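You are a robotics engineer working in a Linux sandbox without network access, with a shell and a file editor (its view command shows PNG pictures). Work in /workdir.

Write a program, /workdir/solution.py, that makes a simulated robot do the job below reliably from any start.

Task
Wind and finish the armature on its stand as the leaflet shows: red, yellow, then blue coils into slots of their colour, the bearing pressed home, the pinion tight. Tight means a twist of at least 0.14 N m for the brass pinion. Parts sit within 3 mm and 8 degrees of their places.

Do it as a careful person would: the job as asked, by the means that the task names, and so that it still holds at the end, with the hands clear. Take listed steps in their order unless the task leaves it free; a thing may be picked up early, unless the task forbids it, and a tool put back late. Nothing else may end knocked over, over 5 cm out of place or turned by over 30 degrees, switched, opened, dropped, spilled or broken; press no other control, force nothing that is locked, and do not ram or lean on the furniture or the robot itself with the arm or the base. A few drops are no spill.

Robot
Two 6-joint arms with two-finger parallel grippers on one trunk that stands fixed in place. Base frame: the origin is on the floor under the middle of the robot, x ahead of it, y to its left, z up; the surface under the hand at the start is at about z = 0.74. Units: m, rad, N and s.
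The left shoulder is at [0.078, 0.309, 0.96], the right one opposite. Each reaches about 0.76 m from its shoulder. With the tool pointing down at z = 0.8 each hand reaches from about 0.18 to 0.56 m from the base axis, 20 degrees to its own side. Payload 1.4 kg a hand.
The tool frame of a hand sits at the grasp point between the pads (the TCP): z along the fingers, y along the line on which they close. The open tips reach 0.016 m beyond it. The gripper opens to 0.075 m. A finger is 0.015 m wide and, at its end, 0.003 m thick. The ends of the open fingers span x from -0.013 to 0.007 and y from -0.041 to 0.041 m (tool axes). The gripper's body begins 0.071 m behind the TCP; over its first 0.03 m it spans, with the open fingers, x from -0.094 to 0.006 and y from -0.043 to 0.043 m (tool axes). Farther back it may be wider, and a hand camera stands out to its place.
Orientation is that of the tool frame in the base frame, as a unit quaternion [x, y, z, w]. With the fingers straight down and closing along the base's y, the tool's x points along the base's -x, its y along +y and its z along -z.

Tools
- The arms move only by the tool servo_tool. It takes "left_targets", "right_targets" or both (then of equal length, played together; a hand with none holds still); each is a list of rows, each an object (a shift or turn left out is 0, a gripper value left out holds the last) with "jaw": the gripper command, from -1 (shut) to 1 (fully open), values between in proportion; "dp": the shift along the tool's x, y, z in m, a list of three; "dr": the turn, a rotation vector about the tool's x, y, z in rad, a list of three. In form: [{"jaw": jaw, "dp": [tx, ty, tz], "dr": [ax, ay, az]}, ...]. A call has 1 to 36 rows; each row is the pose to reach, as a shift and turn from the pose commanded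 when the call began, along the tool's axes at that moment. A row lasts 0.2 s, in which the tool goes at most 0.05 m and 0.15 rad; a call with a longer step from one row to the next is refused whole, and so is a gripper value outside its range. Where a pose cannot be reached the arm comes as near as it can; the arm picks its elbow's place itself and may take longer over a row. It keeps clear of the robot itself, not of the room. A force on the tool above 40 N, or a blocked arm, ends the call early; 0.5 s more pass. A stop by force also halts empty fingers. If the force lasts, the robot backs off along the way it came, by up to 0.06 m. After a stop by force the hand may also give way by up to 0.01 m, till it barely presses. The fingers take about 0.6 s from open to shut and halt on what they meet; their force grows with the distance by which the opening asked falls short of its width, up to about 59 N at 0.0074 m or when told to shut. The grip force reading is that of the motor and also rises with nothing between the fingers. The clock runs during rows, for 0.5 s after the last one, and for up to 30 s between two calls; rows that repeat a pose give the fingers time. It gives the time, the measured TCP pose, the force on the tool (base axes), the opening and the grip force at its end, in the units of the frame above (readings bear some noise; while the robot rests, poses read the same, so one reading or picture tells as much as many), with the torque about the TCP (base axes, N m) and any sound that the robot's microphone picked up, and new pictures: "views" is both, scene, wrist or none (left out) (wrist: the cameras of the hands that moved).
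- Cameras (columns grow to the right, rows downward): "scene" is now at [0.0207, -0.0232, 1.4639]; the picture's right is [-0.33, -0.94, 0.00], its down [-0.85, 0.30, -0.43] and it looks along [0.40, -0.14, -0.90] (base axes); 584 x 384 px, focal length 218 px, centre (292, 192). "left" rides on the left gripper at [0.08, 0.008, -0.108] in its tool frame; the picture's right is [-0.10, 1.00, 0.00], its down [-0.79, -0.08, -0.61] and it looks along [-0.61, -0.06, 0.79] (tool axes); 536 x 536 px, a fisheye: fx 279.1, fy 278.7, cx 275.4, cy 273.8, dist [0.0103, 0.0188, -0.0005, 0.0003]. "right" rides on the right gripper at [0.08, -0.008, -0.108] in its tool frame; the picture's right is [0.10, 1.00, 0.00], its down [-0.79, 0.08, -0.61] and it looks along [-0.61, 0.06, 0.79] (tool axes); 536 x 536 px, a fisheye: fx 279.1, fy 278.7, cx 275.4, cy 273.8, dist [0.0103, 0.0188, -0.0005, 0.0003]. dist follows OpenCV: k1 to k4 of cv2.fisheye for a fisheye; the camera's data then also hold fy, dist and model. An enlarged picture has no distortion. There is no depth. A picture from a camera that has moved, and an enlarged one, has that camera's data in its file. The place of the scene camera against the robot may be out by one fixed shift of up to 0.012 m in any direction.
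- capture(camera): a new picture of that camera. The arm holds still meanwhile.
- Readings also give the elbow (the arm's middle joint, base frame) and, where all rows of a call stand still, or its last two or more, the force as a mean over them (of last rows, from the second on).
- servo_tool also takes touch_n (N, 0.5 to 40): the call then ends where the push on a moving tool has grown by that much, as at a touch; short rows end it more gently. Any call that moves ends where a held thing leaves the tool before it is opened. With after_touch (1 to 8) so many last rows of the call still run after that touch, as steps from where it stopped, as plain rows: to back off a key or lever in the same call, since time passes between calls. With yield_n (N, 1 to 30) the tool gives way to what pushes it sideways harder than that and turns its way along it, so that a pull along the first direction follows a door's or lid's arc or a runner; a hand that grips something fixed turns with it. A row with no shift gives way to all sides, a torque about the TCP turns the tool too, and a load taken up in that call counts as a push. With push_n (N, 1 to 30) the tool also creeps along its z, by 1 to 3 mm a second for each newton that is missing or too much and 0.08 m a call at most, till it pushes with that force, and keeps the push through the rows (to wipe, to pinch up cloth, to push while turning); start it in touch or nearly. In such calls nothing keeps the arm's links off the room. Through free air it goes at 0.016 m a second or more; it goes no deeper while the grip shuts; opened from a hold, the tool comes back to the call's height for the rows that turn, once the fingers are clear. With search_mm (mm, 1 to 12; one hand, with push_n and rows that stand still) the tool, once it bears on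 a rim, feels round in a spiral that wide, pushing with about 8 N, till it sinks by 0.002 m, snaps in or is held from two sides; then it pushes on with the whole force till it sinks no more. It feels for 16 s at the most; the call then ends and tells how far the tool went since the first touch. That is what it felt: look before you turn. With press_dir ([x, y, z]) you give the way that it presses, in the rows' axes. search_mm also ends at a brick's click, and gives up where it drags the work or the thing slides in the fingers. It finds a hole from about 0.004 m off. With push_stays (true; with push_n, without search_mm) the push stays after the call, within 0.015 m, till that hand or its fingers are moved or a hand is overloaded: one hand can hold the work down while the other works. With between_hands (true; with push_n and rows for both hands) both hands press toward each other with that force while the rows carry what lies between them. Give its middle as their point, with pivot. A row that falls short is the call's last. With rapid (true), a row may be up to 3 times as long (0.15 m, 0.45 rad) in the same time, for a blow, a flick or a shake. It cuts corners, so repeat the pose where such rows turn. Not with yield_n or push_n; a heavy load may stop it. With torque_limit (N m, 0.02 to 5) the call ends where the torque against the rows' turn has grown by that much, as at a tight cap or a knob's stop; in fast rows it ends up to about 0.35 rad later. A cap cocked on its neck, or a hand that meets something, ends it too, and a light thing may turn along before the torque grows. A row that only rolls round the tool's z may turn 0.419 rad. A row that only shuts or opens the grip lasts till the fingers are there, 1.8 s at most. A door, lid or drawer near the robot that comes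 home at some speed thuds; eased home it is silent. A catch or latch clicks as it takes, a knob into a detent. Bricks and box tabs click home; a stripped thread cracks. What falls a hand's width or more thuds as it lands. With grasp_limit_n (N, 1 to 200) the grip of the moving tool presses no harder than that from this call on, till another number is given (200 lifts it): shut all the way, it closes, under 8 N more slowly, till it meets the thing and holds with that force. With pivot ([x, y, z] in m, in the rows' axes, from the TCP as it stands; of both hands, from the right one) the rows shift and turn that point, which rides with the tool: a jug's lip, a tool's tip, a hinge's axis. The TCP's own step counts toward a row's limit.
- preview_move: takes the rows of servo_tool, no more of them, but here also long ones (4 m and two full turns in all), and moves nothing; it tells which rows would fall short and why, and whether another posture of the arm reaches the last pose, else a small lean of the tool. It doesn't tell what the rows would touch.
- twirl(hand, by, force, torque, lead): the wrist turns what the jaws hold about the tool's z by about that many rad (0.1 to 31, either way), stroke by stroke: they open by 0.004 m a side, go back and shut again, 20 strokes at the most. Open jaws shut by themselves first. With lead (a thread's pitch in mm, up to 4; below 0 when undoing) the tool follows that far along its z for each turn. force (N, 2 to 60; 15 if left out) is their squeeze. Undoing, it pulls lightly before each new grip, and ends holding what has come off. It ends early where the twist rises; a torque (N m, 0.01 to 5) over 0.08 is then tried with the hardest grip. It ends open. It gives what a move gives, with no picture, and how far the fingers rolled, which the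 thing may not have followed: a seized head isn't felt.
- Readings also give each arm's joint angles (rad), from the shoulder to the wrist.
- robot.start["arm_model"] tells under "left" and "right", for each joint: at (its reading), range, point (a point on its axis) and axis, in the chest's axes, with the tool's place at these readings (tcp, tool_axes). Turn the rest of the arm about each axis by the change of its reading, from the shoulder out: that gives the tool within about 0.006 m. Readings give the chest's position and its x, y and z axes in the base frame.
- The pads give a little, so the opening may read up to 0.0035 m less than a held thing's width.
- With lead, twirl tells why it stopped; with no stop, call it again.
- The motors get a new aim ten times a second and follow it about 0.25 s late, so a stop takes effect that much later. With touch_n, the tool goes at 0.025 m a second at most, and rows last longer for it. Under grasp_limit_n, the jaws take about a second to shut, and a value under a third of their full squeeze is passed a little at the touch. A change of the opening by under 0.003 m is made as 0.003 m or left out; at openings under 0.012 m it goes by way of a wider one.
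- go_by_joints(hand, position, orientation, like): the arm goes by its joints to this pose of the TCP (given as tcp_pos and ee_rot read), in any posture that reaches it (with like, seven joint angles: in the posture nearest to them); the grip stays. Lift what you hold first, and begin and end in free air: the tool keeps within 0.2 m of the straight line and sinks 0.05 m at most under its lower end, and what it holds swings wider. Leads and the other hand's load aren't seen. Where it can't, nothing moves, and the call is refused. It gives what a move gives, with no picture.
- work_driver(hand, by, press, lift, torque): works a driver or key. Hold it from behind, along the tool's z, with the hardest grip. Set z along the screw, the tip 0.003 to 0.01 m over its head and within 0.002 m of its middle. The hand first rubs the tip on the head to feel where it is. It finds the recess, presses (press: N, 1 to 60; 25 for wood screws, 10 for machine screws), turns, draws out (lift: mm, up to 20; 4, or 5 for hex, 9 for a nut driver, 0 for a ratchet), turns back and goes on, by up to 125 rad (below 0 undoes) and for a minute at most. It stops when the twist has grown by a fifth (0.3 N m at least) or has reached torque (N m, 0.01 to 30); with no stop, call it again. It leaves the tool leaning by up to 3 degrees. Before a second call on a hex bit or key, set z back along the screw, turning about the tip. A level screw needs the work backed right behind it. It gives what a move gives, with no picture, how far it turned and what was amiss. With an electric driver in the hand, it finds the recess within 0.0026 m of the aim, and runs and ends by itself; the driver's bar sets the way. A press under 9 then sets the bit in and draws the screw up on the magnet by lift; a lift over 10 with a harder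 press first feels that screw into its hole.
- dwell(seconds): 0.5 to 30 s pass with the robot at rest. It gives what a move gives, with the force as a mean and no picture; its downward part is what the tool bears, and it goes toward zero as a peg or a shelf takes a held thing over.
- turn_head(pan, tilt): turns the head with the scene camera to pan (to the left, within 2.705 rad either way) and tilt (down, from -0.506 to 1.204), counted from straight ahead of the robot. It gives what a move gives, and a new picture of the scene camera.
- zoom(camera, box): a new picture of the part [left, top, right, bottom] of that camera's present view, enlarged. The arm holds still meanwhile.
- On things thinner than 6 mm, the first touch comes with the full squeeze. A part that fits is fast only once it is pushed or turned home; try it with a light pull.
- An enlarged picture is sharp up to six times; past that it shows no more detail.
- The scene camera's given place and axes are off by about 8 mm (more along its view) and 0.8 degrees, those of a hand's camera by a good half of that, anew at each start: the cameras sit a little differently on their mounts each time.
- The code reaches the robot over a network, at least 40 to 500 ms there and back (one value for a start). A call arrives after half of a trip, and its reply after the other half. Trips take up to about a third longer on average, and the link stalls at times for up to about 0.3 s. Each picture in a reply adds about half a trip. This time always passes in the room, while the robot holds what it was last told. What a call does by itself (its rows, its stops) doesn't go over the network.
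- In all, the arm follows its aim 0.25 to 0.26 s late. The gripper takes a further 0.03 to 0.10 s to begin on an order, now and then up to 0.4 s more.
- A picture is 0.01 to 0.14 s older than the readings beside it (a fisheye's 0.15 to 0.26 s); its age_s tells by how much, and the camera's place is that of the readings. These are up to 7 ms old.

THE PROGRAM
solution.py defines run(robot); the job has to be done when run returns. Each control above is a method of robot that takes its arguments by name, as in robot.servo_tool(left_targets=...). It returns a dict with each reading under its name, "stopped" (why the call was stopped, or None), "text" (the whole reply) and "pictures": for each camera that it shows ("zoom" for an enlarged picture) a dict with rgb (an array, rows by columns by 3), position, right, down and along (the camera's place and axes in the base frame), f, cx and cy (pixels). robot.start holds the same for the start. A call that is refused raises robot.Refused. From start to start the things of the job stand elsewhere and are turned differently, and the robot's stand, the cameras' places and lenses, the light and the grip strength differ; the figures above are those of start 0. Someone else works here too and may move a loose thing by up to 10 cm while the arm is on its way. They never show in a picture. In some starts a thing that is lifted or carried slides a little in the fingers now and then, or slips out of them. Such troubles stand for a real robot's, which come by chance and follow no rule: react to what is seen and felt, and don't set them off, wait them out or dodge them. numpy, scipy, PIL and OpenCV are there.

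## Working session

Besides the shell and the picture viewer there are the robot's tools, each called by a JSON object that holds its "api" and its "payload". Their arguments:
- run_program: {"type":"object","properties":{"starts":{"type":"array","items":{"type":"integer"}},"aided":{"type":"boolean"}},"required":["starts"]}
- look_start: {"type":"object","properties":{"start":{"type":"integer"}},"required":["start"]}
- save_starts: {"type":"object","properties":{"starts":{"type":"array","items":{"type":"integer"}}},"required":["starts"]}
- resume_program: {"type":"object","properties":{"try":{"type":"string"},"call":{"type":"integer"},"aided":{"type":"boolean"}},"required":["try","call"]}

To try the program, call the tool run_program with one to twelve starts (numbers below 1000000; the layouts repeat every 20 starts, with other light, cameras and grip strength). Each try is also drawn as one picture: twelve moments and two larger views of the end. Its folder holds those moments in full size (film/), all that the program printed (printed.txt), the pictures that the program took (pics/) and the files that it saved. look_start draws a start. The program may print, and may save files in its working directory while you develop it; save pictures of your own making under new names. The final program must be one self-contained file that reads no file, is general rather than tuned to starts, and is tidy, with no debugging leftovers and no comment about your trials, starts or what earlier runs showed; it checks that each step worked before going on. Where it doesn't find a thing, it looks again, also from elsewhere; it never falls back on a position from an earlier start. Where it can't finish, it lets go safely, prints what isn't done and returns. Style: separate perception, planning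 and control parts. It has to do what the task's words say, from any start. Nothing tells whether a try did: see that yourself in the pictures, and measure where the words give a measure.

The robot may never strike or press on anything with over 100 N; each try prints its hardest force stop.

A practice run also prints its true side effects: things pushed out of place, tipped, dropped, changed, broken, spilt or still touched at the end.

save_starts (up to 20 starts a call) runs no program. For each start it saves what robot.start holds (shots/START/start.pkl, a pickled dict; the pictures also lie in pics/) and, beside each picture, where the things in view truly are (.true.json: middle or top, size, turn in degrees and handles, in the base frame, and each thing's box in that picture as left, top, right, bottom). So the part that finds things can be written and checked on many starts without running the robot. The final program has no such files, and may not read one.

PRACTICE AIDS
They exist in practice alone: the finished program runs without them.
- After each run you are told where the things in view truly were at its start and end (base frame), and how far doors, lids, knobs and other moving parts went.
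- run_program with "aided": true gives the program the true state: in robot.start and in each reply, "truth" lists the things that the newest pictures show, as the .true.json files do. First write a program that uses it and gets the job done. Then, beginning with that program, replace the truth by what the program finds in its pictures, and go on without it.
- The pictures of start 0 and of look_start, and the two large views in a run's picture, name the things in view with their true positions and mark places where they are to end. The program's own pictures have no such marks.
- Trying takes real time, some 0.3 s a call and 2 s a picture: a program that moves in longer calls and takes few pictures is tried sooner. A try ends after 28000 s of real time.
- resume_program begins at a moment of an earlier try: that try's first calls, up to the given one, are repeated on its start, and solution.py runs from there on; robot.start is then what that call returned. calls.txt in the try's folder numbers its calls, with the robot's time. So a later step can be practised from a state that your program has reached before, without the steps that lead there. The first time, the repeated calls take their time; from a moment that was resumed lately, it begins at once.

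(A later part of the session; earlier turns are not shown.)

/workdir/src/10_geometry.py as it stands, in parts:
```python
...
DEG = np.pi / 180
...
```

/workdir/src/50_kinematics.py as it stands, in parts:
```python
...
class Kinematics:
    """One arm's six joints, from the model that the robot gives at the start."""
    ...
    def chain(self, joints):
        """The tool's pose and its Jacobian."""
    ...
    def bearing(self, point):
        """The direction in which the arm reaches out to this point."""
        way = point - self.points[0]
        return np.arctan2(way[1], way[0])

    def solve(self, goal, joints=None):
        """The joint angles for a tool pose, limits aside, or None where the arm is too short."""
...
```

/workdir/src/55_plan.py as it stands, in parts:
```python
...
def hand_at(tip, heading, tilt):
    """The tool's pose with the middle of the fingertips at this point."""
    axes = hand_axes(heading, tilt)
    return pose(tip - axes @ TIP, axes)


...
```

```bash
cd /workdir && cat src/65_hand.py src/70_bench.py src/80_job.py dev/dbg.py dev/e13.py dev/e16.py
```

```text
# ======================================================================================
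# Control: cameras, and an arm that sees what it does
# ======================================================================================

class Camera:
    def __init__(self, robot, name, picture):
        self.robot, self.name = robot, name
        self.lens, self.white = View(picture), bench_white(picture)

    def look(self, point, radius):
        """An enlarged picture that shows this much round a point."""
        half = radius * self.lens.pixels_per_metre(point) * self.lens.size / self.lens.size.min()
        half = np.clip(half, self.lens.size / 12, 0.45 * self.lens.size)
        middle = np.clip(self.lens.project(point), half, self.lens.size - half)
        box = np.rint(np.r_[middle - half, middle + half]).astype(int).tolist()
        view = View(self.robot.zoom(camera=self.name, box=box)["pictures"]["zoom"], self.white)
        view.pose = self.lens.pose
        return view


def locate(view, shape, guess, leeway, reach):
    """Finds a shape within reach of where it is guessed to be."""
    start, _ = slide_onto(view, shape, guess, reach)
    return fit_shape([view], shape, guess, leeway, min(reach / 2, 3 * MM), start)


class Hand(Arm):
    """An arm with its camera, which keeps clear of the obstacles."""

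    def __init__(self, robot, side, obstacles):
        super().__init__(robot, side)
        self.camera = Camera(robot, side, robot.start["pictures"][side])
        self.mount = inverse(self.tool) @ self.camera.lens.pose
        self.obstacles, self.parked = obstacles, False
        self.grasp, self.load = None, np.zeros((0, 3))

    def look(self, point, radius):
        self.camera.lens.pose = self.tool @ self.mount
        return self.camera.look(point, radius)

    def find_fingers(self):
        """Learns how the camera truly sits from where it sees the fingers."""
        view, shape = self.look(self.tool[:3, 3], 0.058), partial(fingers_shape, self.width)
        sight = unit(self.tool[:3, 3] - view.eye)
        starts = [slide_onto(view, shape, shifted(self.tool, depth * sight), 0.016)[0] for depth in (-0.008, 0, 0.008)]
        fit = max((fit_shape([view], shape, self.tool, spread(8, 0.6, 0.6), 4 * MM, start) for start in starts), key=lambda fit: fit.share)
        if fit.share > 0.6:
            self.mount = inverse(fit.pose) @ view.pose
        return fit.share > 0.6

    def go(self, goal, opening=None):
        """Goes to a pose over whatever stands in the way."""
        points, self.parked = hand_points(max(self.width, opening or 0)), False
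        if self.grasp is not None:
            points = np.vstack([points, apply(inverse(self.grasp), self.load)])
        route = plan_route(self.kinematics, self.joints, self.joints_for(goal), points, self.obstacles)
        if route is None:
            raise Unfinished(f"the {self.side} hand has no free way to {goal[:3, 3].round(3)}")
        self.travel(route, opening)

    def park(self):
        out = 1 if self.side == "left" else -1
        if not self.parked:
            self.go(pose((0.22, out * 0.5, 1.0), hand_axes(out * 45 * DEG, 10 * DEG)), self.OPEN)
        self.parked = True

    @property
    def held(self):
        """The pose of the thing in the fingers."""
        return self.tool @ inverse(self.grasp)

    def rise(self, height):
        self.follow(self.line(shifted(self.tool, height * Z), 0.008), learn=False)

    def line_up(self, sight, point, tolerance, slack=3 * MM):
        """Looks and corrects till a point of the tool is where the goal that sight() gives would put it."""
        for _ in range(8):
            goal = sight()
            miss, turn = apply(goal, point()) - apply(self.tool, point()), difference(goal, self.tool)[3:]
            if abs(miss[2]) > slack or norm(miss[:2]) > 4 * MM or norm(turn) > 2.5 * DEG:
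                self.slide(goal)
            elif norm(miss[:2]) > tolerance or abs(turn[2]) > 1.5 * DEG:
                self.trim(apply(self.tool, point()), miss, turn[2] * (abs(turn[2]) > 0.8 * DEG))
            else:
                return
        raise Unfinished(f"the {self.side} hand does not come to rest where it should")

    def grip(self, width, force):
        """Shuts the fingers; tells whether they hold something of this width."""
        self.set_jaw(0, 3, grasp_limit_n=force)
        return -4.5 * MM < self.width - width < 2.5 * MM

    def release(self, opening):
        if self.weight:
            self.weight = 0.0
            self.send([self.resting(self.joints)] * 2)
        self.set_jaw(opening, 3)
        self.grasp = None


# ======================================================================================
# The job: where things are, and looking for them
# ======================================================================================

class Bench:
    """What is known of the things on the bench, from the head's camera."""

    TILES = [(0.47, -0.3), (0.47, -0.02), (0.47, 0.2), (0.33, -0.45), (0.6, -0.45), (0.3, -0.15), (0.6, -0.15), (0.35, 0.3)]

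    def __init__(self, robot):
        self.robot, self.obstacles = robot, Obstacles()
        self.places, self.coils, self.leaflet, self.camera = {}, {}, None, None

    def turn_head(self, pan=-0.2, tilt=0.8):
        self.camera = Camera(self.robot, "scene", self.robot.turn_head(pan=pan, tilt=tilt)["pictures"]["scene"])

    def note_leaflet(self):
        self.leaflet = find_leaflet(self.camera.look(np.array([0.55, -0.08, BENCH]), 0.36))
        if self.leaflet is not None:
            left, right = self.leaflet
            frame = upright(right, np.arctan2(*(left - right)[1::-1]))
            self.obstacles.walls("leaflet", frame, *[((0, -20 - 0.25 * top), (norm(left - right) / MM, -20 - 0.25 * top), 30, top)
                                                     for top in (40, 90, 150, 210, 280)])

    def could_stand(self, thing, eye, point):
        taken = [name for name in ("stand", "rack", "holder") if name in self.obstacles.groups and name != thing.name]
        free = all(self.obstacles.clearance(point[None], set(self.obstacles.groups) - {name}) > 0 for name in taken)
        foot = np.r_[point[:2], BENCH]
        return 0.18 < point[0] < 0.78 and abs(point[1]) < 0.7 and free and before_leaflet(self.leaflet, eye, foot)

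    def survey(self, things):
        """Looks over the bench for these things; returns those that it has not found."""
        missing = list(things)
        for x, y in self.TILES:
            if not missing:
                break
            view = self.camera.look(np.array([x, y, BENCH]), 0.17)
            for thing in list(missing):
                for guess, score in thing.sightings(view, partial(self.could_stand, thing, view.eye))[:2]:
                    if score > 0.45 and self.confirm(thing, guess):
                        missing.remove(thing)
                        break
        return missing

    def confirm(self, thing, guess):
        view = self.camera.look(guess[:3, 3], thing.radius * 1.6 + 0.01)
        start, score = thing.best_heading(view, guess, 4 * MM) if not thing.squared else slide_onto(view, thing.shape, guess, 0.012)
        fit = fit_shape([view], thing.shape, start, spread(8, 0.7, 4), 3 * MM)
        if score < 0.5 and fit.share < 0.5:
            return False
        self.note(thing, upright(on_bench(view, fit.pose, thing.origin)[:3, 3], wrap(heading_of(fit.pose), np.pi)))
        return True

    def note(self, thing, frame):
        self.places[thing.name] = frame
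        if thing is STAND:
            self.obstacles.walls("stand", frame, *[((x, -45), (x, 45), 18, 14) for x in (-33, 0, 33)], ((0, 0), (0, 0), 21, 43))
        elif thing is RACK:
            self.obstacles.walls("rack", frame, *[((x, -110), (x, 110), 19, RACK_TOP) for x in (-18, 18)])
        elif thing is CORE:
            top = (frame[2, 3] - BENCH) / MM
            self.obstacles.post("core", frame[:3, 3], (30, top), (7, top + 29), (5.5, top + 67))
            if "holder" not in self.obstacles.groups:
                self.obstacles.post("holder", frame[:3, 3], (26, 28))
        else:
            self.obstacles.post(thing.name, frame[:3, 3], (thing.radius / MM, thing.height / MM))

    def note_coil(self, place, name, bow):
        self.coils[place] = name, bow
        y = RACK_PLACES[place] + 2 * bow
        self.obstacles.walls(place, self.places["rack"], ((-21, y), (21, y), 4.5, RACK_FLOOR + COIL_HEIGHTS[name]))

    def survey_coils(self):
        rack = self.places["rack"]
        for place, coil in find_coils(self.camera.look(rack[:3, 3] + 0.03 * Z, 0.095), rack).items():
            self.note_coil(place, *coil)

    def forget(self, name):
        self.coils.pop(name, None)
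        self.obstacles.groups.pop(name, None)


# ======================================================================================
# The job
# ======================================================================================

class Lost(Unfinished):
    """A thing is not where it was thought to be."""


def seen(view, shape, guess, leeway, reach, least=0.4):
    fit = locate(view, shape, guess, leeway, reach)
    if fit.share < least:
        raise Lost("a part is not where it was expected")
    return fit.pose


def levelled(frame, height):
    """The frame set upright about the point at this height on its axis."""
    return upright(apply(frame, height * Z) - height * Z, heading_of(frame))


class Job:
    def __init__(self, robot):
        self.bench = Bench(robot)
        self.hands = self.left, self.right = [Hand(robot, side, self.bench.obstacles) for side in ("left", "right")]

    def use(self, hand):
        for other in self.hands:
            if other is not hand:
                other.park()
        return hand

    def prepare(self):
        bench = self.bench
        bench.obstacles.post("unknown", np.array([0.5, -0.2]), (200, 175))
        self.right.park()
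        bench.forget("unknown")
        bench.turn_head()
        bench.note_leaflet()
        bench.survey((STAND, RACK, CORE))
        bench.survey_coils()
        bench.survey(RINGS)
        for hand, landmarks in ((self.left, (STAND, RACK)), (self.right, (STAND, CORE))):
            self.calibrate(self.use(hand), landmarks)

    def calibrate(self, hand, landmarks):
        for k, thing in enumerate(landmarks):
            known = self.bench.places[thing.name]
            bearing = hand.kinematics.bearing(known[:3, 3])
            tip = np.r_[known[:2, 3], 0.90 if thing is CORE else 0.84] - 0.05 * radial(bearing)
            hand.go(hand.kinematics.forward(within_reach(hand.kinematics, hand_at(tip, bearing, 20 * DEG))))
            if k == 0:
                hand.find_fingers()
            view = hand.look(known[:3, 3], thing.radius + (0.05 if k == 0 else 0.03) + (0.06 if thing is RACK else 0))
            fit = locate(view, thing.shape, known, spread(25, 6, 6), 0.04 if k == 0 else 0.015)
            fit = fit_shape([view], thing.shape, known, spread(25, 6, 6), 8 * MM, fit.pose)
            hand.calibrate(locate(view, thing.shape, fit.pose, spread(25, 6, 6), 0.004).pose, known)

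    def mount_core(self):
        hand, bench = self.use(self.right), self.bench
        core, grasp = bench.places["core"], hand_at(-13 * MM * Z, 40 * DEG, 15 * DEG)
        hand.go(shifted(core @ grasp, 0.045 * Z), hand.OPEN)
        for height in (0.02, 0):
            core = seen(hand.look(core[:3, 3] - 0.01 * Z, 0.042), core_shape, core, spread(8, 1.5, 2), 0.008)
            hand.slide(shifted(core @ grasp, height * Z))
        if not hand.grip(60 * MM, 40):
            raise Lost("the core is not in the fingers")
        bench.forget("core")
        hand.grasp, hand.load, hand.weight = grasp, rings((30, 0), (30, -26), (7, -60), (7, -94), count=12) * MM, 5.4
        hand.rise(0.06)
        stand = bench.places["stand"]
        hand.go(shifted(stand @ grasp, (SEAT + 0.055) * Z))
        for height in (0.045, -0.004):
            stand = seen(hand.look(stand[:3, 3] + 0.03 * Z, 0.1), stand_shape, stand, spread(8, 1.5, 2), 0.012)
            core = seen(hand.look(hand.tool[:3, 3], 0.042), core_shape, hand.held, spread(3, 2, 2), 0.004)
            hand.grasp = inverse(core) @ hand.tool
            hand.slide(shifted(levelled(stand, 0.03) @ hand.grasp, (SEAT + height) * Z), learn=False)
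        hand.release(hand.OPEN)
        core = seen(hand.look(hand.tool[:3, 3], 0.042), core_shape, shifted(stand, SEAT * Z), spread(5, 2, 2), 0.008)
        log("core seated", show(difference(core, shifted(bench.places["stand"], SEAT * Z))))
        bench.note(CORE, shifted(bench.places["stand"], SEAT * Z))
        hand.rise(0.03)

    def wind(self, name):
        mouths = coil_mouths(name)
        while mouths:
            carry, k = plan_winding(self.hands, self.bench, name, mouths)
            log("---", name, carry.place, carry.into, k, carry.hand.side, round(180 - lean_of(carry.grasp) / DEG), "%.1f" % carry.score)
            hand = self.use(carry.hand)
            self.take_coil(hand, carry.place, carry.grasp)
            if carry.into:
                self.rack_coil(hand, name, *carry.into)
            else:
                self.insert_coil(hand, name, mouths.pop(k))

    def take_coil(self, hand, place, grasp):
        name, bow = self.bench.coils[place]
        coil, middle = self.bench.places["rack"] @ in_rack(place, bow), COIL_HEIGHTS[name] * MM - 0.015
        hand.go(shifted(coil @ grasp, 0.035 * Z), COIL_OPENING)
        for height, reach in ((0.012, 0.012), (0, 0.004)):
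            coil = seen(hand.look(apply(coil, middle * Z), 0.045), racked_coil(name), coil, spread(8, 3, 3), reach)
            hand.slide(shifted(coil @ grasp, height * Z))
        rep(hand, coil @ grasp, "at coil")
        if not hand.grip(COIL_WIDTH, 20):
            raise Lost(f"the {name} coil is not in the fingers")
        self.bench.forget(place)
        hand.grasp, hand.load = grasp, coil_points(name)
        hand.rise(0.03)

    def enter_coil(self, hand, name, shape, target, mouth, depth):
        """Lowers the held coil's legs into the holes at this pose of a target; returns the target's pose."""
        def sight():
            nonlocal target
            view = hand.look(((target @ mouth)[:3, 3] + apply(hand.held, COIL_HEIGHTS[name] * MM * Z)) / 2, 0.052)
            target = seen(view, shape, target, spread(8, 1.5, 2), 0.008)
            hand.grasp = inverse(seen(view, partial(coil_shape, name, 0), hand.held, spread(3, 3, 2), 0.004)) @ hand.tool
            log("  coil in mouth", show(difference(inverse(target @ mouth) @ hand.held, np.eye(4))))
            return shifted(target @ mouth @ hand.grasp, 6 * MM * Z)

        hand.go(target @ mouth @ COIL_HOVER @ hand.grasp)
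        hand.slide(shifted(sight(), 0.018 * Z))
        hand.line_up(sight, lambda: inverse(hand.grasp)[:3, 3], 1.0 * MM)
        goal = shifted(target @ mouth @ hand.grasp, -depth * Z)
        hand.slide(goal, learn=False)
        rep(hand, goal, "entered")
        return target

    def insert_coil(self, hand, name, mouth):
        shape = partial(core_shape, heads=COIL_HEIGHTS[name] - COIL_DEPTH / MM)
        core = self.enter_coil(hand, name, shape, self.bench.places["core"], mouth, COIL_ENTRY)
        hand.release(COIL_OPENING)
        view = hand.look(core[:3, 3] + 0.005 * Z, 0.042)
        core = seen(view, shape, core, spread(3, 1, 1), 0.004)
        coil = locate(view, partial(coil_shape, name, COIL_DEPTH / MM), core @ mouth @ pose(-COIL_DEPTH * Z), spread((1, 1, 8), 2, 2), 0.006)
        log("  seated %.2f" % coil.share, show(difference(inverse(core @ mouth) @ coil.pose, np.eye(4))))
        self.bench.obstacles.post("coils", core[:3, 3], (25, (SEAT - COIL_DEPTH) / MM + COIL_HEIGHTS[name]))
        hand.rise(0.03)

    def rack_coil(self, hand, name, place, bow):
        empty = set(range(len(RACK_PLACES))) - set(self.bench.coils)
        self.enter_coil(hand, name, partial(rack_shape, empty), self.bench.places["rack"], rack_mouth(place, bow), 12 * MM)
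        hand.release(COIL_OPENING)
        self.bench.note_coil(place, name, bow)
        hand.rise(0.03)

    def take_ring(self, hand, ring, tilt, heading):
        frame, opening = self.bench.places[ring.name], ring_opening(ring)
        tool = lambda height: hand_at(frame[:3, 3] + (RING_GRIPS[ring] + height) * Z, heading, tilt)
        hand.go(tool(0.035), opening)
        for height, reach in ((0.012, 0.016), (0, 0.005)):
            view = hand.look(frame[:3, 3] + ring.height / 2 * Z, ring.radius * 1.1 + reach)
            start, _ = ring.best_heading(view, frame, reach)
            frame = seen(view, ring.shape, start, spread(6, 1, 5), 0.002)
            log("  ring at", mm(frame[:3, 3]), "%.1f" % (lean_of(frame) / DEG))
            hand.slide(tool(height))
        rep(hand, tool(0), "at ring")
        if not hand.grip(2 * ring.radius, 15):
            raise Lost(f"the {ring.name} is not in the fingers")
        log("  width %.1f" % (hand.width / MM))
        self.bench.forget(ring.name)
        hand.grasp = inverse(upright(tool(0)[:3, 3] - tool(0)[:3, :3] @ -TIP - RING_GRIPS[ring] * Z, heading_of(frame))) @ hand.tool
        hand.load = rings((ring.radius, 0), (ring.radius, ring.height), count=12)
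        hand.rise(0.03)
        self.see_held(hand, ring, spread(3, 3, 5), 0.005)

    def see_held(self, hand, ring, leeway, reach):
        view = hand.look(apply(hand.held, ring.height / 2 * Z), ring.radius * 1.1 + 0.008)
        start, _ = ring.best_heading(view, hand.held, reach)
        frame = seen(view, ring.shape, start, leeway, 0.002, 0.3)
        log("  in hand", show(difference(frame, hand.held)))
        hand.grasp = inverse(frame) @ hand.tool


# ---- development harness (not part of the final program)
import pickle,io,os,time,traceback
np.set_printoptions(precision=2,suppress=True,linewidth=200)
class Proxy:
    def __init__(s,robot,calls=0): s.robot=robot; s.calls=calls; s.start=robot.start; s.Refused=robot.Refused; s.truth={}
    def __getattr__(s,name):
        f=getattr(s.robot,name)
        def call(**k):
            s.calls+=1; r=f(**k)
            for t in (r.get('truth') or []): s.truth.setdefault(t['name'],[]); 
            if r.get('truth'): s.last_truth=r['truth']
            if 'zoom' in (r.get('pictures') or {}): s.rgb=r['pictures']['zoom']['rgb']
            if r.get('stopped'): print('   [%d] STOPPED %s'%(s.calls,r['stopped']))
            if 'sound' in r: print('   [%d] sound %s'%(s.calls,r['sound']))
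            return r
        return call
PX=None
class _P(pickle.Pickler):
    def persistent_id(s,o):
        if isinstance(o,Proxy): return 'PX'
        if isinstance(o,Thing) or (callable(o) and getattr(o,'__name__',None) in globals() and globals()[o.__name__] is o and getattr(o,'__module__',None)==__name__):
            return next((k for k,v in globals().items() if v is o),None)
class _U(pickle.Unpickler):
    def persistent_load(s,k): return globals()[k]
def checkpoint(name,job):
    with open('ck_%s.pkl'%name,'wb') as f: _P(f).dump((PX.calls,job))
    print('== checkpoint',name,'call',PX.calls)
def restore(robot,path):
    global PX
    PX=Proxy(robot); PX.calls,job=_U(open(path,'rb')).load(); return job
def begin(robot):
    global PX
    PX=Proxy(robot); return PX
def mm(v): return np.round(np.asarray(v)*1e3,1)
def show(d): return '%s %s'%(mm(d[:3]),np.round(np.degrees(d[3:]),1))
def log(*a): print('[%d]'%PX.calls,*a)
def _overlay(view,shape,frame):
    im=np.clip(view.rgb*(150/max(60,np.median(view.rgb))),0,255).astype(np.uint8)
    p=Probes(view,shape,frame); p.scan(5); m=p.misses(frame) if len(p.points) else []
    for uv,x in zip(p.pixels,m):
        cv2.circle(im,tuple(np.rint(uv*8).astype(int)),9,(0,255,0) if abs(x)<1.2 else (255,160,0) if abs(x)<6 else (255,0,255),-1,cv2.LINE_AA,3)
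    return im
_locate=locate
def locate(view,shape,guess,leeway,reach):
    fit=_locate(view,shape,guess,leeway,reach); name=getattr(shape,'func',shape).__name__[:-6]
    os.makedirs('fits',exist_ok=True)
    cv2.imwrite('fits/%03d_%s.jpg'%(PX.calls,name),_overlay(view,shape,fit.pose)[...,::-1],[1,92])
    with open('fits/%03d_%s.pkl'%(PX.calls,name),'wb') as f: _P(f).dump((view.pose,PX.calls,shape,guess,leeway,reach,fit.pose))
    with open('fits/log.txt','a') as f: f.write('[%d] %s share %.2f off %s doubt %s\n'%(PX.calls,name,fit.share,show(difference(fit.pose,guess)),show(fit.doubt)))
    return fit
class J: pass
def rep(a,goal,tag):
    log(tag,show(difference(goal,a.tool)),'dq',mm(a.aim-a.joints),'F',a.force,'w %.1f'%(a.width*1e3))
_follow=Arm.follow
def _f(s,path,opening=None,learn=True):
    q0=s.joints.copy(); leads={k:v.copy() for k,v in s.leads.items()}; path=list(path)
    try: _follow(s,path,opening,learn)
    finally:
        with open('moves.pkl','ab') as f: pickle.dump((PX.calls,s.side,q0,np.array(path),s.joints.copy(),leads,s.weight,learn,s.aim.copy()),f)
Arm.follow=_f
def keep(name,v): pickle.dump((v.rgb.astype(np.float16),v.pose,v.focal,v.centre),open('%s.pkl'%name,'wb'))
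_look=Camera.look
def _l(s,point,radius):
    v=_look(s,point,radius); os.makedirs('views',exist_ok=True)
    pickle.dump((s.white,v.pose,v.focal,v.centre,cv2.imencode('.png',PX.rgb)[1]),open('views/%03d.pkl'%PX.calls,'wb')); return v
Camera.look=_l
def run(robot):
    j=Job(begin(robot)); j.prepare(); log(j.bench.coils); checkpoint('cal',j)
    j.mount_core(); checkpoint('core',j)
    for name in COIL_COLOURS:
        j.wind(name); checkpoint(name,j)
def run(robot):
    j=restore(robot,'/workdir/runs/022_start0/ck_blue.pkl'); b=j.bench; ring=BAND; core=b.places['core']
    hand,tilt,h0,h1=plan_ring(j.hands,ring,b.places[ring.name],core); log(hand.side,tilt/DEG,h0/DEG,h1/DEG)
    j.use(hand); j.take_ring(hand,ring,tilt,h0)
    def goal(z): return core@upright(z*Z,h1-heading_of(core)-facing(hand.grasp))@hand.grasp
    hand.go(goal(0.085))
    for z in (0.06,0.034,0.02,0.004):
        v=hand.look(apply(core,0.03*Z),0.062); zz=(inverse(core)@hand.held)[2,3]/MM
        core=seen(v,partial(armature_shape,[]),core,spread(6,1,2),0.006,0.3)
        f=locate(v,ring.shape,hand.held,spread(2,2,1),0.003); hand.grasp=inverse(f.pose)@hand.tool
        log('ring on core %.2f'%f.share,show(difference(inverse(core)@f.pose,upright(ORIGIN,heading_of(inverse(core)@f.pose)))),'core',show(difference(core,b.places['core'])))
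        hand.slide(goal(z),learn=z>0.025); rep(hand,goal(z),'down')
    hand.release(hand.OPEN)
    v=hand.look(apply(core,0.02*Z),0.055)
    core=seen(v,partial(armature_shape,[]),core,spread(6,1,2),0.006,0.3)
    f=locate(v,ring.shape,core,spread(4,3,1),0.005)
    log('ring on core %.2f'%f.share,show(difference(inverse(core)@f.pose,np.eye(4))),'core',show(difference(core,b.places['core'])))
    hand.rise(0.04)
    b.obstacles.post('band',b.places['core'][:3,3],(30,118))
    checkpoint('band',j)
```

```bash
cd /workdir && cat dev/dv.py dev/fits.py dev/moves.py dev/an10.py dev/t_plan.py; ls runs | tail -30
```

```text
# dev helpers: loads src modules into one namespace
import glob,pickle,json,os,sys
for _f in sorted(glob.glob('/workdir/src/*.py')): exec(compile(open(_f).read(),_f,'exec'))
np.set_printoptions(precision=3,suppress=True,linewidth=200)
def loadpic(path):
    if path.endswith('.pkl'): return pickle.load(open(path,'rb'))
    d=json.load(open(path[:-4]+'.json')); d={k:(np.array(v) if isinstance(v,list) else v) for k,v in d.items()}
    d['rgb']=cv2.imread(path)[...,::-1].copy(); return d
def overlay(view,items,scale=2,gain=1.3,crop=None):
    im=np.clip(view.rgb*gain,0,255).astype(np.uint8)
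    im=cv2.resize(im,None,fx=scale,fy=scale,interpolation=cv2.INTER_CUBIC)
    allp=[]
    for shape,frame in items:
        p=Probes(view,shape,frame); p.scan(5); m=p.misses(frame) if len(p.points) else []
        for uv,mm in zip(p.pixels,m):
            c=(0,255,0) if abs(mm)<1.2 else (255,160,0) if abs(mm)<6 else (255,0,255)
            cv2.circle(im,tuple(np.rint(((uv+0.5)*scale-0.5)*8).astype(int)),int(8*1.2),c,-1,cv2.LINE_AA,3)
        allp.append(p.pixels)
    if crop and sum(map(len,allp)):
        a=np.vstack(allp)*scale; lo=np.maximum(a.min(0)-crop,0).astype(int); hi=(a.max(0)+crop).astype(int)
        im=im[lo[1]:hi[1],lo[0]:hi[0]]
    return im
def sheet(ims,out='/workdir/view/a.png',cols=3,size=None,labels=None):
    if size: ims=[cv2.resize(i,None,fx=size/max(i.shape[:2]),fy=size/max(i.shape[:2]),interpolation=cv2.INTER_AREA) for i in ims]
    h=max(i.shape[0] for i in ims); w=max(i.shape[1] for i in ims); rows=(len(ims)+cols-1)//cols
    M=np.zeros((h*rows,w*cols,3),np.uint8)
    for k,i in enumerate(ims):
        M[k//cols*h:k//cols*h+i.shape[0],k%cols*w:k%cols*w+i.shape[1]]=i
        if labels: cv2.putText(M,str(labels[k]),(k%cols*w+3,k//cols*h+14),0,0.45,(255,255,0),1,cv2.LINE_AA)
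    cv2.imwrite(out,M[...,::-1])
def loadview(path):
    rgb,p,f,c=pickle.load(open(path,'rb')); v=View.__new__(View); v.rgb=rgb.astype(np.float32); v.pose=p; v.focal=f; v.centre=c; v.dist=None; v.size=np.array(v.rgb.shape[1::-1]); return v
class _U(pickle.Unpickler):
    def persistent_load(s,k): return globals().get(k)
    def find_class(s,m,n):
        return globals()[n] if n in globals() and not m.startswith(('numpy','functools')) else super().find_class(m,n)
def loadck(path): return _U(open(path,'rb')).load()
def rundir(run): return glob.glob('/workdir/runs/%s*'%run)[0]
def getview(run,call):
    w,p,f,c,png=pickle.load(open(rundir(run)+'/views/%03d.pkl'%call,'rb'))
    v=View(dict(rgb=cv2.imdecode(png,1),position=p[:3,3],right=p[:3,0],down=p[:3,1],along=p[:3,2],f=f[0],fy=f[1],cx=c[0]+0.5,cy=c[1]+0.5),w); return v
def getfit(run,call,name): return loadck(rundir(run)+'/fits/%03d_%s.pkl'%(call,name))[2:]
def show(d): return '%s %s'%(np.round(d[:3]*1e3,2),np.round(np.degrees(d[3:]),2))
# usage: fits.py run [first last] [cols] [size] -> view/a.png
import sys,glob,cv2,numpy as np,os
run=glob.glob('/workdir/runs/%s*'%sys.argv[1])[0]
fs=sorted(glob.glob(run+'/fits/*.jpg'))
if len(sys.argv)>2:
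    sel=sys.argv[2]
    if '-' in sel: a,b=map(int,sel.split('-')); fs=[f for f in fs if a<=int(os.path.basename(f)[:3])<=b]
    else: s=set(map(int,sel.split(','))); fs=[f for f in fs if int(os.path.basename(f)[:3]) in s]
cols=int(sys.argv[3]) if len(sys.argv)>3 else 3; size=int(sys.argv[4]) if len(sys.argv)>4 else 480
ims=[]
for f in fs:
    i=cv2.imread(f); i=cv2.resize(i,None,fx=size/max(i.shape[:2]),fy=size/max(i.shape[:2]),interpolation=cv2.INTER_AREA)
    cv2.putText(i,os.path.basename(f)[:-4],(3,14),0,0.45,(0,255,255),1,cv2.LINE_AA); ims.append(i)
h=max(i.shape[0] for i in ims); w=max(i.shape[1] for i in ims); cols=min(cols,len(ims)); rows=(len(ims)+cols-1)//cols
M=np.zeros((h*rows,w*cols,3),np.uint8)
for k,i in enumerate(ims): M[k//cols*h:k//cols*h+i.shape[0],k%cols*w:k%cols*w+i.shape[1]]=i
cv2.imwrite('/workdir/view/a.png',M); print(len(ims),M.shape)
exec(open('/workdir/dev/dv.py').read())
run=rundir(sys.argv[1]); a,b=map(int,sys.argv[2].split('-'))
_,j=loadck(sys.argv[3]); H={h.side:h for h in j.hands}
f=open(run+'/moves.pkl','rb')
while True:
    try: call,side,q0,path,q1,leads,w,learn,aim=pickle.load(f)
    except EOFError: break
    if a<=call<=b:
        K=H[side].kinematics; print(call,side,len(path),'dq',np.round((path[-1]-q0)*1e3),'miss',np.round((q1-path[-1])*1e3),np.round(np.degrees(q1)))
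        if len(sys.argv)>4:
            for q in path[::3]: T=K.forward(q); print('    ',np.round(T[:3,3]*1e3),round(facing(T)/DEG),round(180-lean_of(T)/DEG),'%.0f'%(j.bench.obstacles.clearance(apply(T,hand_points(0.075)))*1e3))
exec(open('/workdir/dev/dv.py').read())
st=pickle.load(open('shots/0/start.pkl','rb')); K={s:Kinematics(st,s) for s in ('left','right')}
def feats(k,q):
    link=np.eye(4); P=[]
    for axis,point,a in zip(k.axes,k.points,q-k.home):
        P.append(apply(link,point)); turn=rotation(axis*a); link=link@pose(point-turn@point,turn)
    tool=(link@k.tool)[:3,3]; out=unit((P[3]-P[0])*(1,1,0))
    return [(p-P[1])@out for p in (P[2],P[3],tool)]
D=[]
for run in sys.argv[1:]:
  for d in glob.glob('runs/%s*'%run):
    f=open(d+'/moves.pkl','rb')
    while True:
        try: call,side,q0,path,q1,leads,w,learn,aim=pickle.load(f)
        except EOFError: break
        if w or np.abs(q1-path[-1]).max()>0.03: continue
        P=np.vstack([q0,path]); way=P[-1]-P[-2]; tot=P[-1]-P[0]
        for j in range(6):
            if abs(way[j])>2e-4 and way[j]*tot[j]>0 and abs(tot[j])>0.004:
                s=int(np.sign(way[j])); D.append((j,s,side=='right',(leads[s][j]+path[-1][j]-q1[j])*1e3,abs(tot[j])*1e3,abs(way[j])*1e3,*feats(K[side],q1)))
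D=np.array(D,float)
for j in range(6):
    for s in (1,-1):
        for r in (0,1):
            d=D[(D[:,0]==j)&(D[:,1]==s)&(D[:,2]==r)]
            if len(d)<4: continue
            g=(d[:,7] if j==1 else d[:,7]-d[:,6] if j==2 else d[:,8]-d[:,7])
            A=np.c_[np.ones(len(d)),g-g.mean(),np.log(d[:,4]/50)]; c=np.linalg.lstsq(A,d[:,3],rcond=None)[0]
            print('J%d %+d %s n=%2d mean %.1f sd %.1f | fit'%(j+1,s,'LR'[r],len(d),d[:,3].mean(),d[:,3].std()),np.round(c,1),'g %.2f..%.2f'%(g.min(),g.max()),'sd %.1f'%(d[:,3]-A@c).std())
if os.environ.get('V'):
    j=int(os.environ['V'])-1
    for s in (1,-1):
        d=D[(D[:,0]==j)&(D[:,1]==s)]; print(np.round(d[np.argsort(d[:,7])][:,2:],2))
exec(open('/workdir/dev/dv.py').read())
import time
_,j=loadck('runs/017_start0/ck_core.pkl'); b=j.bench
for name in COIL_COLOURS:
    mouths=coil_mouths(name)
    while mouths:
        t=time.time(); c,k=plan_winding(j.hands,b,name,mouths)
        print(name,c.place,'->',c.into or np.round(heading_of(mouths[k])/DEG+90),c.hand.side,'tilt',np.round(180-lean_of(c.grasp)/DEG),'score %.1f'%c.score,'%.1fs'%(time.time()-t))
        b.forget(c.place)
        if c.into: b.note_coil(c.into[0],name,c.into[1])
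        else: mouths.pop(k)
002_start1
003_start0
004_start0
005_start0
006_start0
006_start5
007_start0
007_start5
008_start0
009_start0
010_start13
010_start18
010_start19
010_start2
010_start5
010_start7
011_start0
012_start0
013_start0
014_start0
015_start0
016_start0
017_start0
018_start0
019_start0
020_start0
021_start0
022_start0
023_start0
024_start0
```

```bash
cd /workdir && ls runs/023_start0 runs/024_start0; cat runs/023_start0/printed.txt | tail -30; cat dev/e17.py; cat runs/024_start0/printed.txt | tail -30; tail -8 runs/023_start0/calls.txt | cut -c1-600; grep -rh "commanded pose" runs/*/*.txt | head -5 | cut -c1-900
```

```text
runs/023_start0:
calls.txt
film
film.png
fits
moves.pkl
pics
printed.txt
solution.py
views

runs/024_start0:
calls.txt
film
film.png
moves.pkl
printed.txt
solution.py
[198] right 20.0 -8.714164748208086 26.362257369940686
[202]   ring at [ 581.3 -381.1  741.8] 0.7
[204]   ring at [ 581.2 -381.2  741.6] 0.6
[205] at ring [-3.3 -2.  -5.6] [-0.   0.9 -0.2] dq [ -2.5  10.9 -10.2   6.1   8.9   3.8] F [-1.1  0.4  0.2] w 75.0
   [206] STOPPED stopped in row 3 (right hand): the held thing left the tool; the commanded pose is now the measured one
Traceback (most recent call last):
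  File "solution.py", line 1604, in run
    j.use(hand); j.take_ring(hand,ring,tilt,h0)
                 ~~~~~~~~~~~^^^^^^^^^^^^^^^^^^^
  File "solution.py", line 1519, in take_ring
    raise Lost(f"the {ring.name} is not in the fingers")
<run_path>.Lost: the band is not in the fingers
def run(robot):
    print(robot.start['left_joint angles'],robot.start['clock'])
    j=restore(robot,'/workdir/runs/022_start0/ck_blue.pkl'); L=j.left; print(L.joints,L.aim,L.reply['clock'])
    f=robot.servo_tool
    def spy(**k):
        r=f(**k); rows=k['left_targets']; print(len(rows),r['clock'],[l for l in r['text'].split('\n') if not l.startswith(('left_','right_','chest','head','clock'))],r['left_joint angles'],np.round(L.aim,2)); return r
    robot.servo_tool=spy
    L.park(); print(L.aim)
[0.717, 0.752, 0.0, 0.906, 0.871, 1.405, -0.37] 485.5
[ 0.77  0.75  1.13  0.6   1.45 -0.26] [ 0.77  0.74  1.14  0.59  1.46 -0.25] 485.5
36 491.9 ['left hand out of reach, approached as far as the arm can: row 26 (row 26: joint 4 at its end (1 is at the shoulder); short by 0.009 m and 0.035 rad)', "left joints allow a turn about the tool's z of: [1.92, -2.269]"] [-0.534, 0.367, 0.0, 0.984, 1.511, 1.607, -0.197] [ 0.77  0.74  1.14  0.59  1.46 -0.25]
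1 493.2 ["left joints allow a turn about the tool's z of: [1.92, -2.269]"] [-0.531, 0.37, 0.0, 0.965, 1.511, 1.606, -0.194] [-0.86 -0.1   1.79  1.31  1.64 -0.09]
[-0.85 -0.06  1.77  1.28  1.62 -0.1 ]
199 492.1 s servo_tool
200 493.3 s servo_tool
201 498.7 s servo_tool
202 499.3 s zoom
203 502.3 s servo_tool
204 502.9 s zoom
205 505.3 s servo_tool
206 508.3 s servo_tool
   [206] STOPPED stopped in row 3 (right hand): the held thing left the tool; the commanded pose is now the measured one
```

View /workdir/start0/pics/000_scene.png

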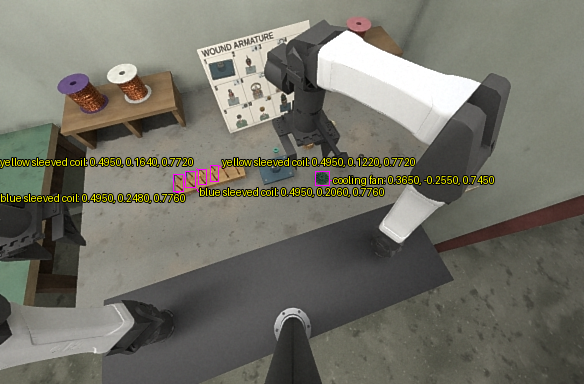

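```bash
cd /workdir && cat > /tmp/t.py <<'E'
exec(open('/workdir/dev/dv.py').read())
st=pickle.load(open('shots/0/start.pkl','rb')); k=Kinematics(st,'right')
print(k.axes,k.points,k.tool)
for p,t in (((0.455,-0.1,0.85),20),((0.58,-0.38,0.745),20),((0.33,-0.2,0.745),20)):
    q=k.solve(hand_at(np.array(p),k.bearing(np.array(p)),t*DEG)); T,Jm=k.chain(q); print(np.degrees(q),Jm[2])
E
python3 /tmp/t.py; python3 dev/an10.py 017 021 022 023
```

```text
[[ 0.     0.     1.   ]
 [-0.441  0.897  0.   ]
 [-0.441  0.897  0.   ]
 [-0.441  0.897  0.   ]
 [-0.897 -0.441 -0.013]
 [ 0.004  0.023 -1.   ]] [[ 0.06  -0.3    0.919]
 [ 0.078 -0.291  0.96 ]
 [ 0.112 -0.275  1.221]
 [ 0.335 -0.165  1.26 ]
 [ 0.372 -0.147  1.186]
 [ 0.336 -0.163  1.15 ]] [[-1.    -0.01   0.004  0.293]
 [-0.01   1.     0.023 -0.161]
 [-0.004  0.023 -1.     1.019]
 [ 0.     0.     0.     1.   ]]
[26.86  31.55  90.329 38.122 89.998  0.005] [ 0.    -0.419 -0.281 -0.041  0.     0.   ]
[-8.741 59.27  66.213 34.518 89.998  0.005] [-0.    -0.502 -0.275 -0.041  0.     0.   ]
[ 20.331  18.168 141.681   0.152  89.999   0.007] [ 0.    -0.264 -0.182 -0.041  0.     0.   ]
J1 +1 L n= 7 mean 9.5 sd 1.9 | fit [  9.3 -31.   -0.9] g 0.02..0.09 sd 0.8
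J1 +1 R n= 6 mean 7.0 sd 2.3 | fit [ 7.1 -2.1 -0.5] g 0.04..0.11 sd 2.1
J1 -1 L n=13 mean -13.0 sd 1.3 | fit [-12.9  12.3   0.3] g -0.04..0.06 sd 1.1
J1 -1 R n=10 mean -12.2 sd 1.6 | fit [-12.5  21.2   0.5] g 0.00..0.11 sd 1.1
J2 +1 L n=39 mean 28.7 sd 4.2 | fit [29.7 35.7  1.6] g 0.42..0.47 sd 3.8
J2 +1 R n=20 mean 30.0 sd 6.3 | fit [30.1 67.8  0.5] g 0.31..0.50 sd 4.0
J2 -1 L n=22 mean -37.7 sd 5.6 | fit [-37.3 -48.2   1.6] g 0.23..0.47 sd 4.2
J2 -1 R n=15 mean -34.4 sd 7.7 | fit [-34.9 -25.7   3.6] g 0.23..0.50 sd 4.4
J3 +1 L n=38 mean 12.7 sd 4.5 | fit [ 13. 156.  -2.] g 0.23..0.25 sd 4.2
J3 +1 R n=20 mean 15.6 sd 4.8 | fit [ 15.6 -63.7   1.8] g 0.22..0.25 sd 4.6
J3 -1 L n=22 mean -23.9 sd 8.7 | fit [ -23.5 -275.    -1.7] g 0.23..0.25 sd 8.3
J3 -1 R n=11 mean -25.9 sd 6.9 | fit [-24.  145.4  -2. ] g 0.23..0.25 sd 6.6
J4 +1 L n=22 mean 25.1 sd 6.7 | fit [24.5 34.6  1.7] g -0.03..0.11 sd 6.4
J4 +1 R n=13 mean 30.5 sd 4.9 | fit [26.9 84.6  2.7] g 0.00..0.11 sd 4.5
J4 -1 L n=44 mean -27.2 sd 5.0 | fit [-26.8 -22.1  -1.3] g -0.03..0.11 sd 4.7
J4 -1 R n=25 mean -29.6 sd 5.2 | fit [-29.9 -90.4   0.6] g 0.00..0.11 sd 4.3
J5 +1 L n= 9 mean 17.5 sd 2.2 | fit [18.8 50.5  0.9] g -0.00..0.11 sd 1.3
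J5 +1 R n=12 mean 19.6 sd 2.4 | fit [ 19.5 -19.9  -0.1] g 0.00..0.11 sd 2.3
J5 -1 L n=13 mean -19.8 sd 4.0 | fit [-21.8  72.3  -1.7] g -0.03..0.06 sd 3.5
J5 -1 R n= 5 mean -18.6 sd 5.6 | fit [-21.9 -81.4  -3.1] g 0.01..0.11 sd 3.2
J6 +1 L n= 8 mean 15.6 sd 2.1 | fit [ 15.4 -19.1  -0.5] g 0.02..0.11 sd 1.8
J6 +1 R n=14 mean 18.4 sd 2.8 | fit [18.8 29.2  1.6] g 0.00..0.11 sd 2.2
J6 -1 L n=15 mean -15.7 sd 2.5 | fit [-15.9  53.9  -0.5] g -0.03..0.08 sd 1.8
J6 -1 R n= 4 mean -23.1 sd 4.5 | fit [-22.3  -4.6  -1.4] g 0.00..0.04 sd 3.3
```

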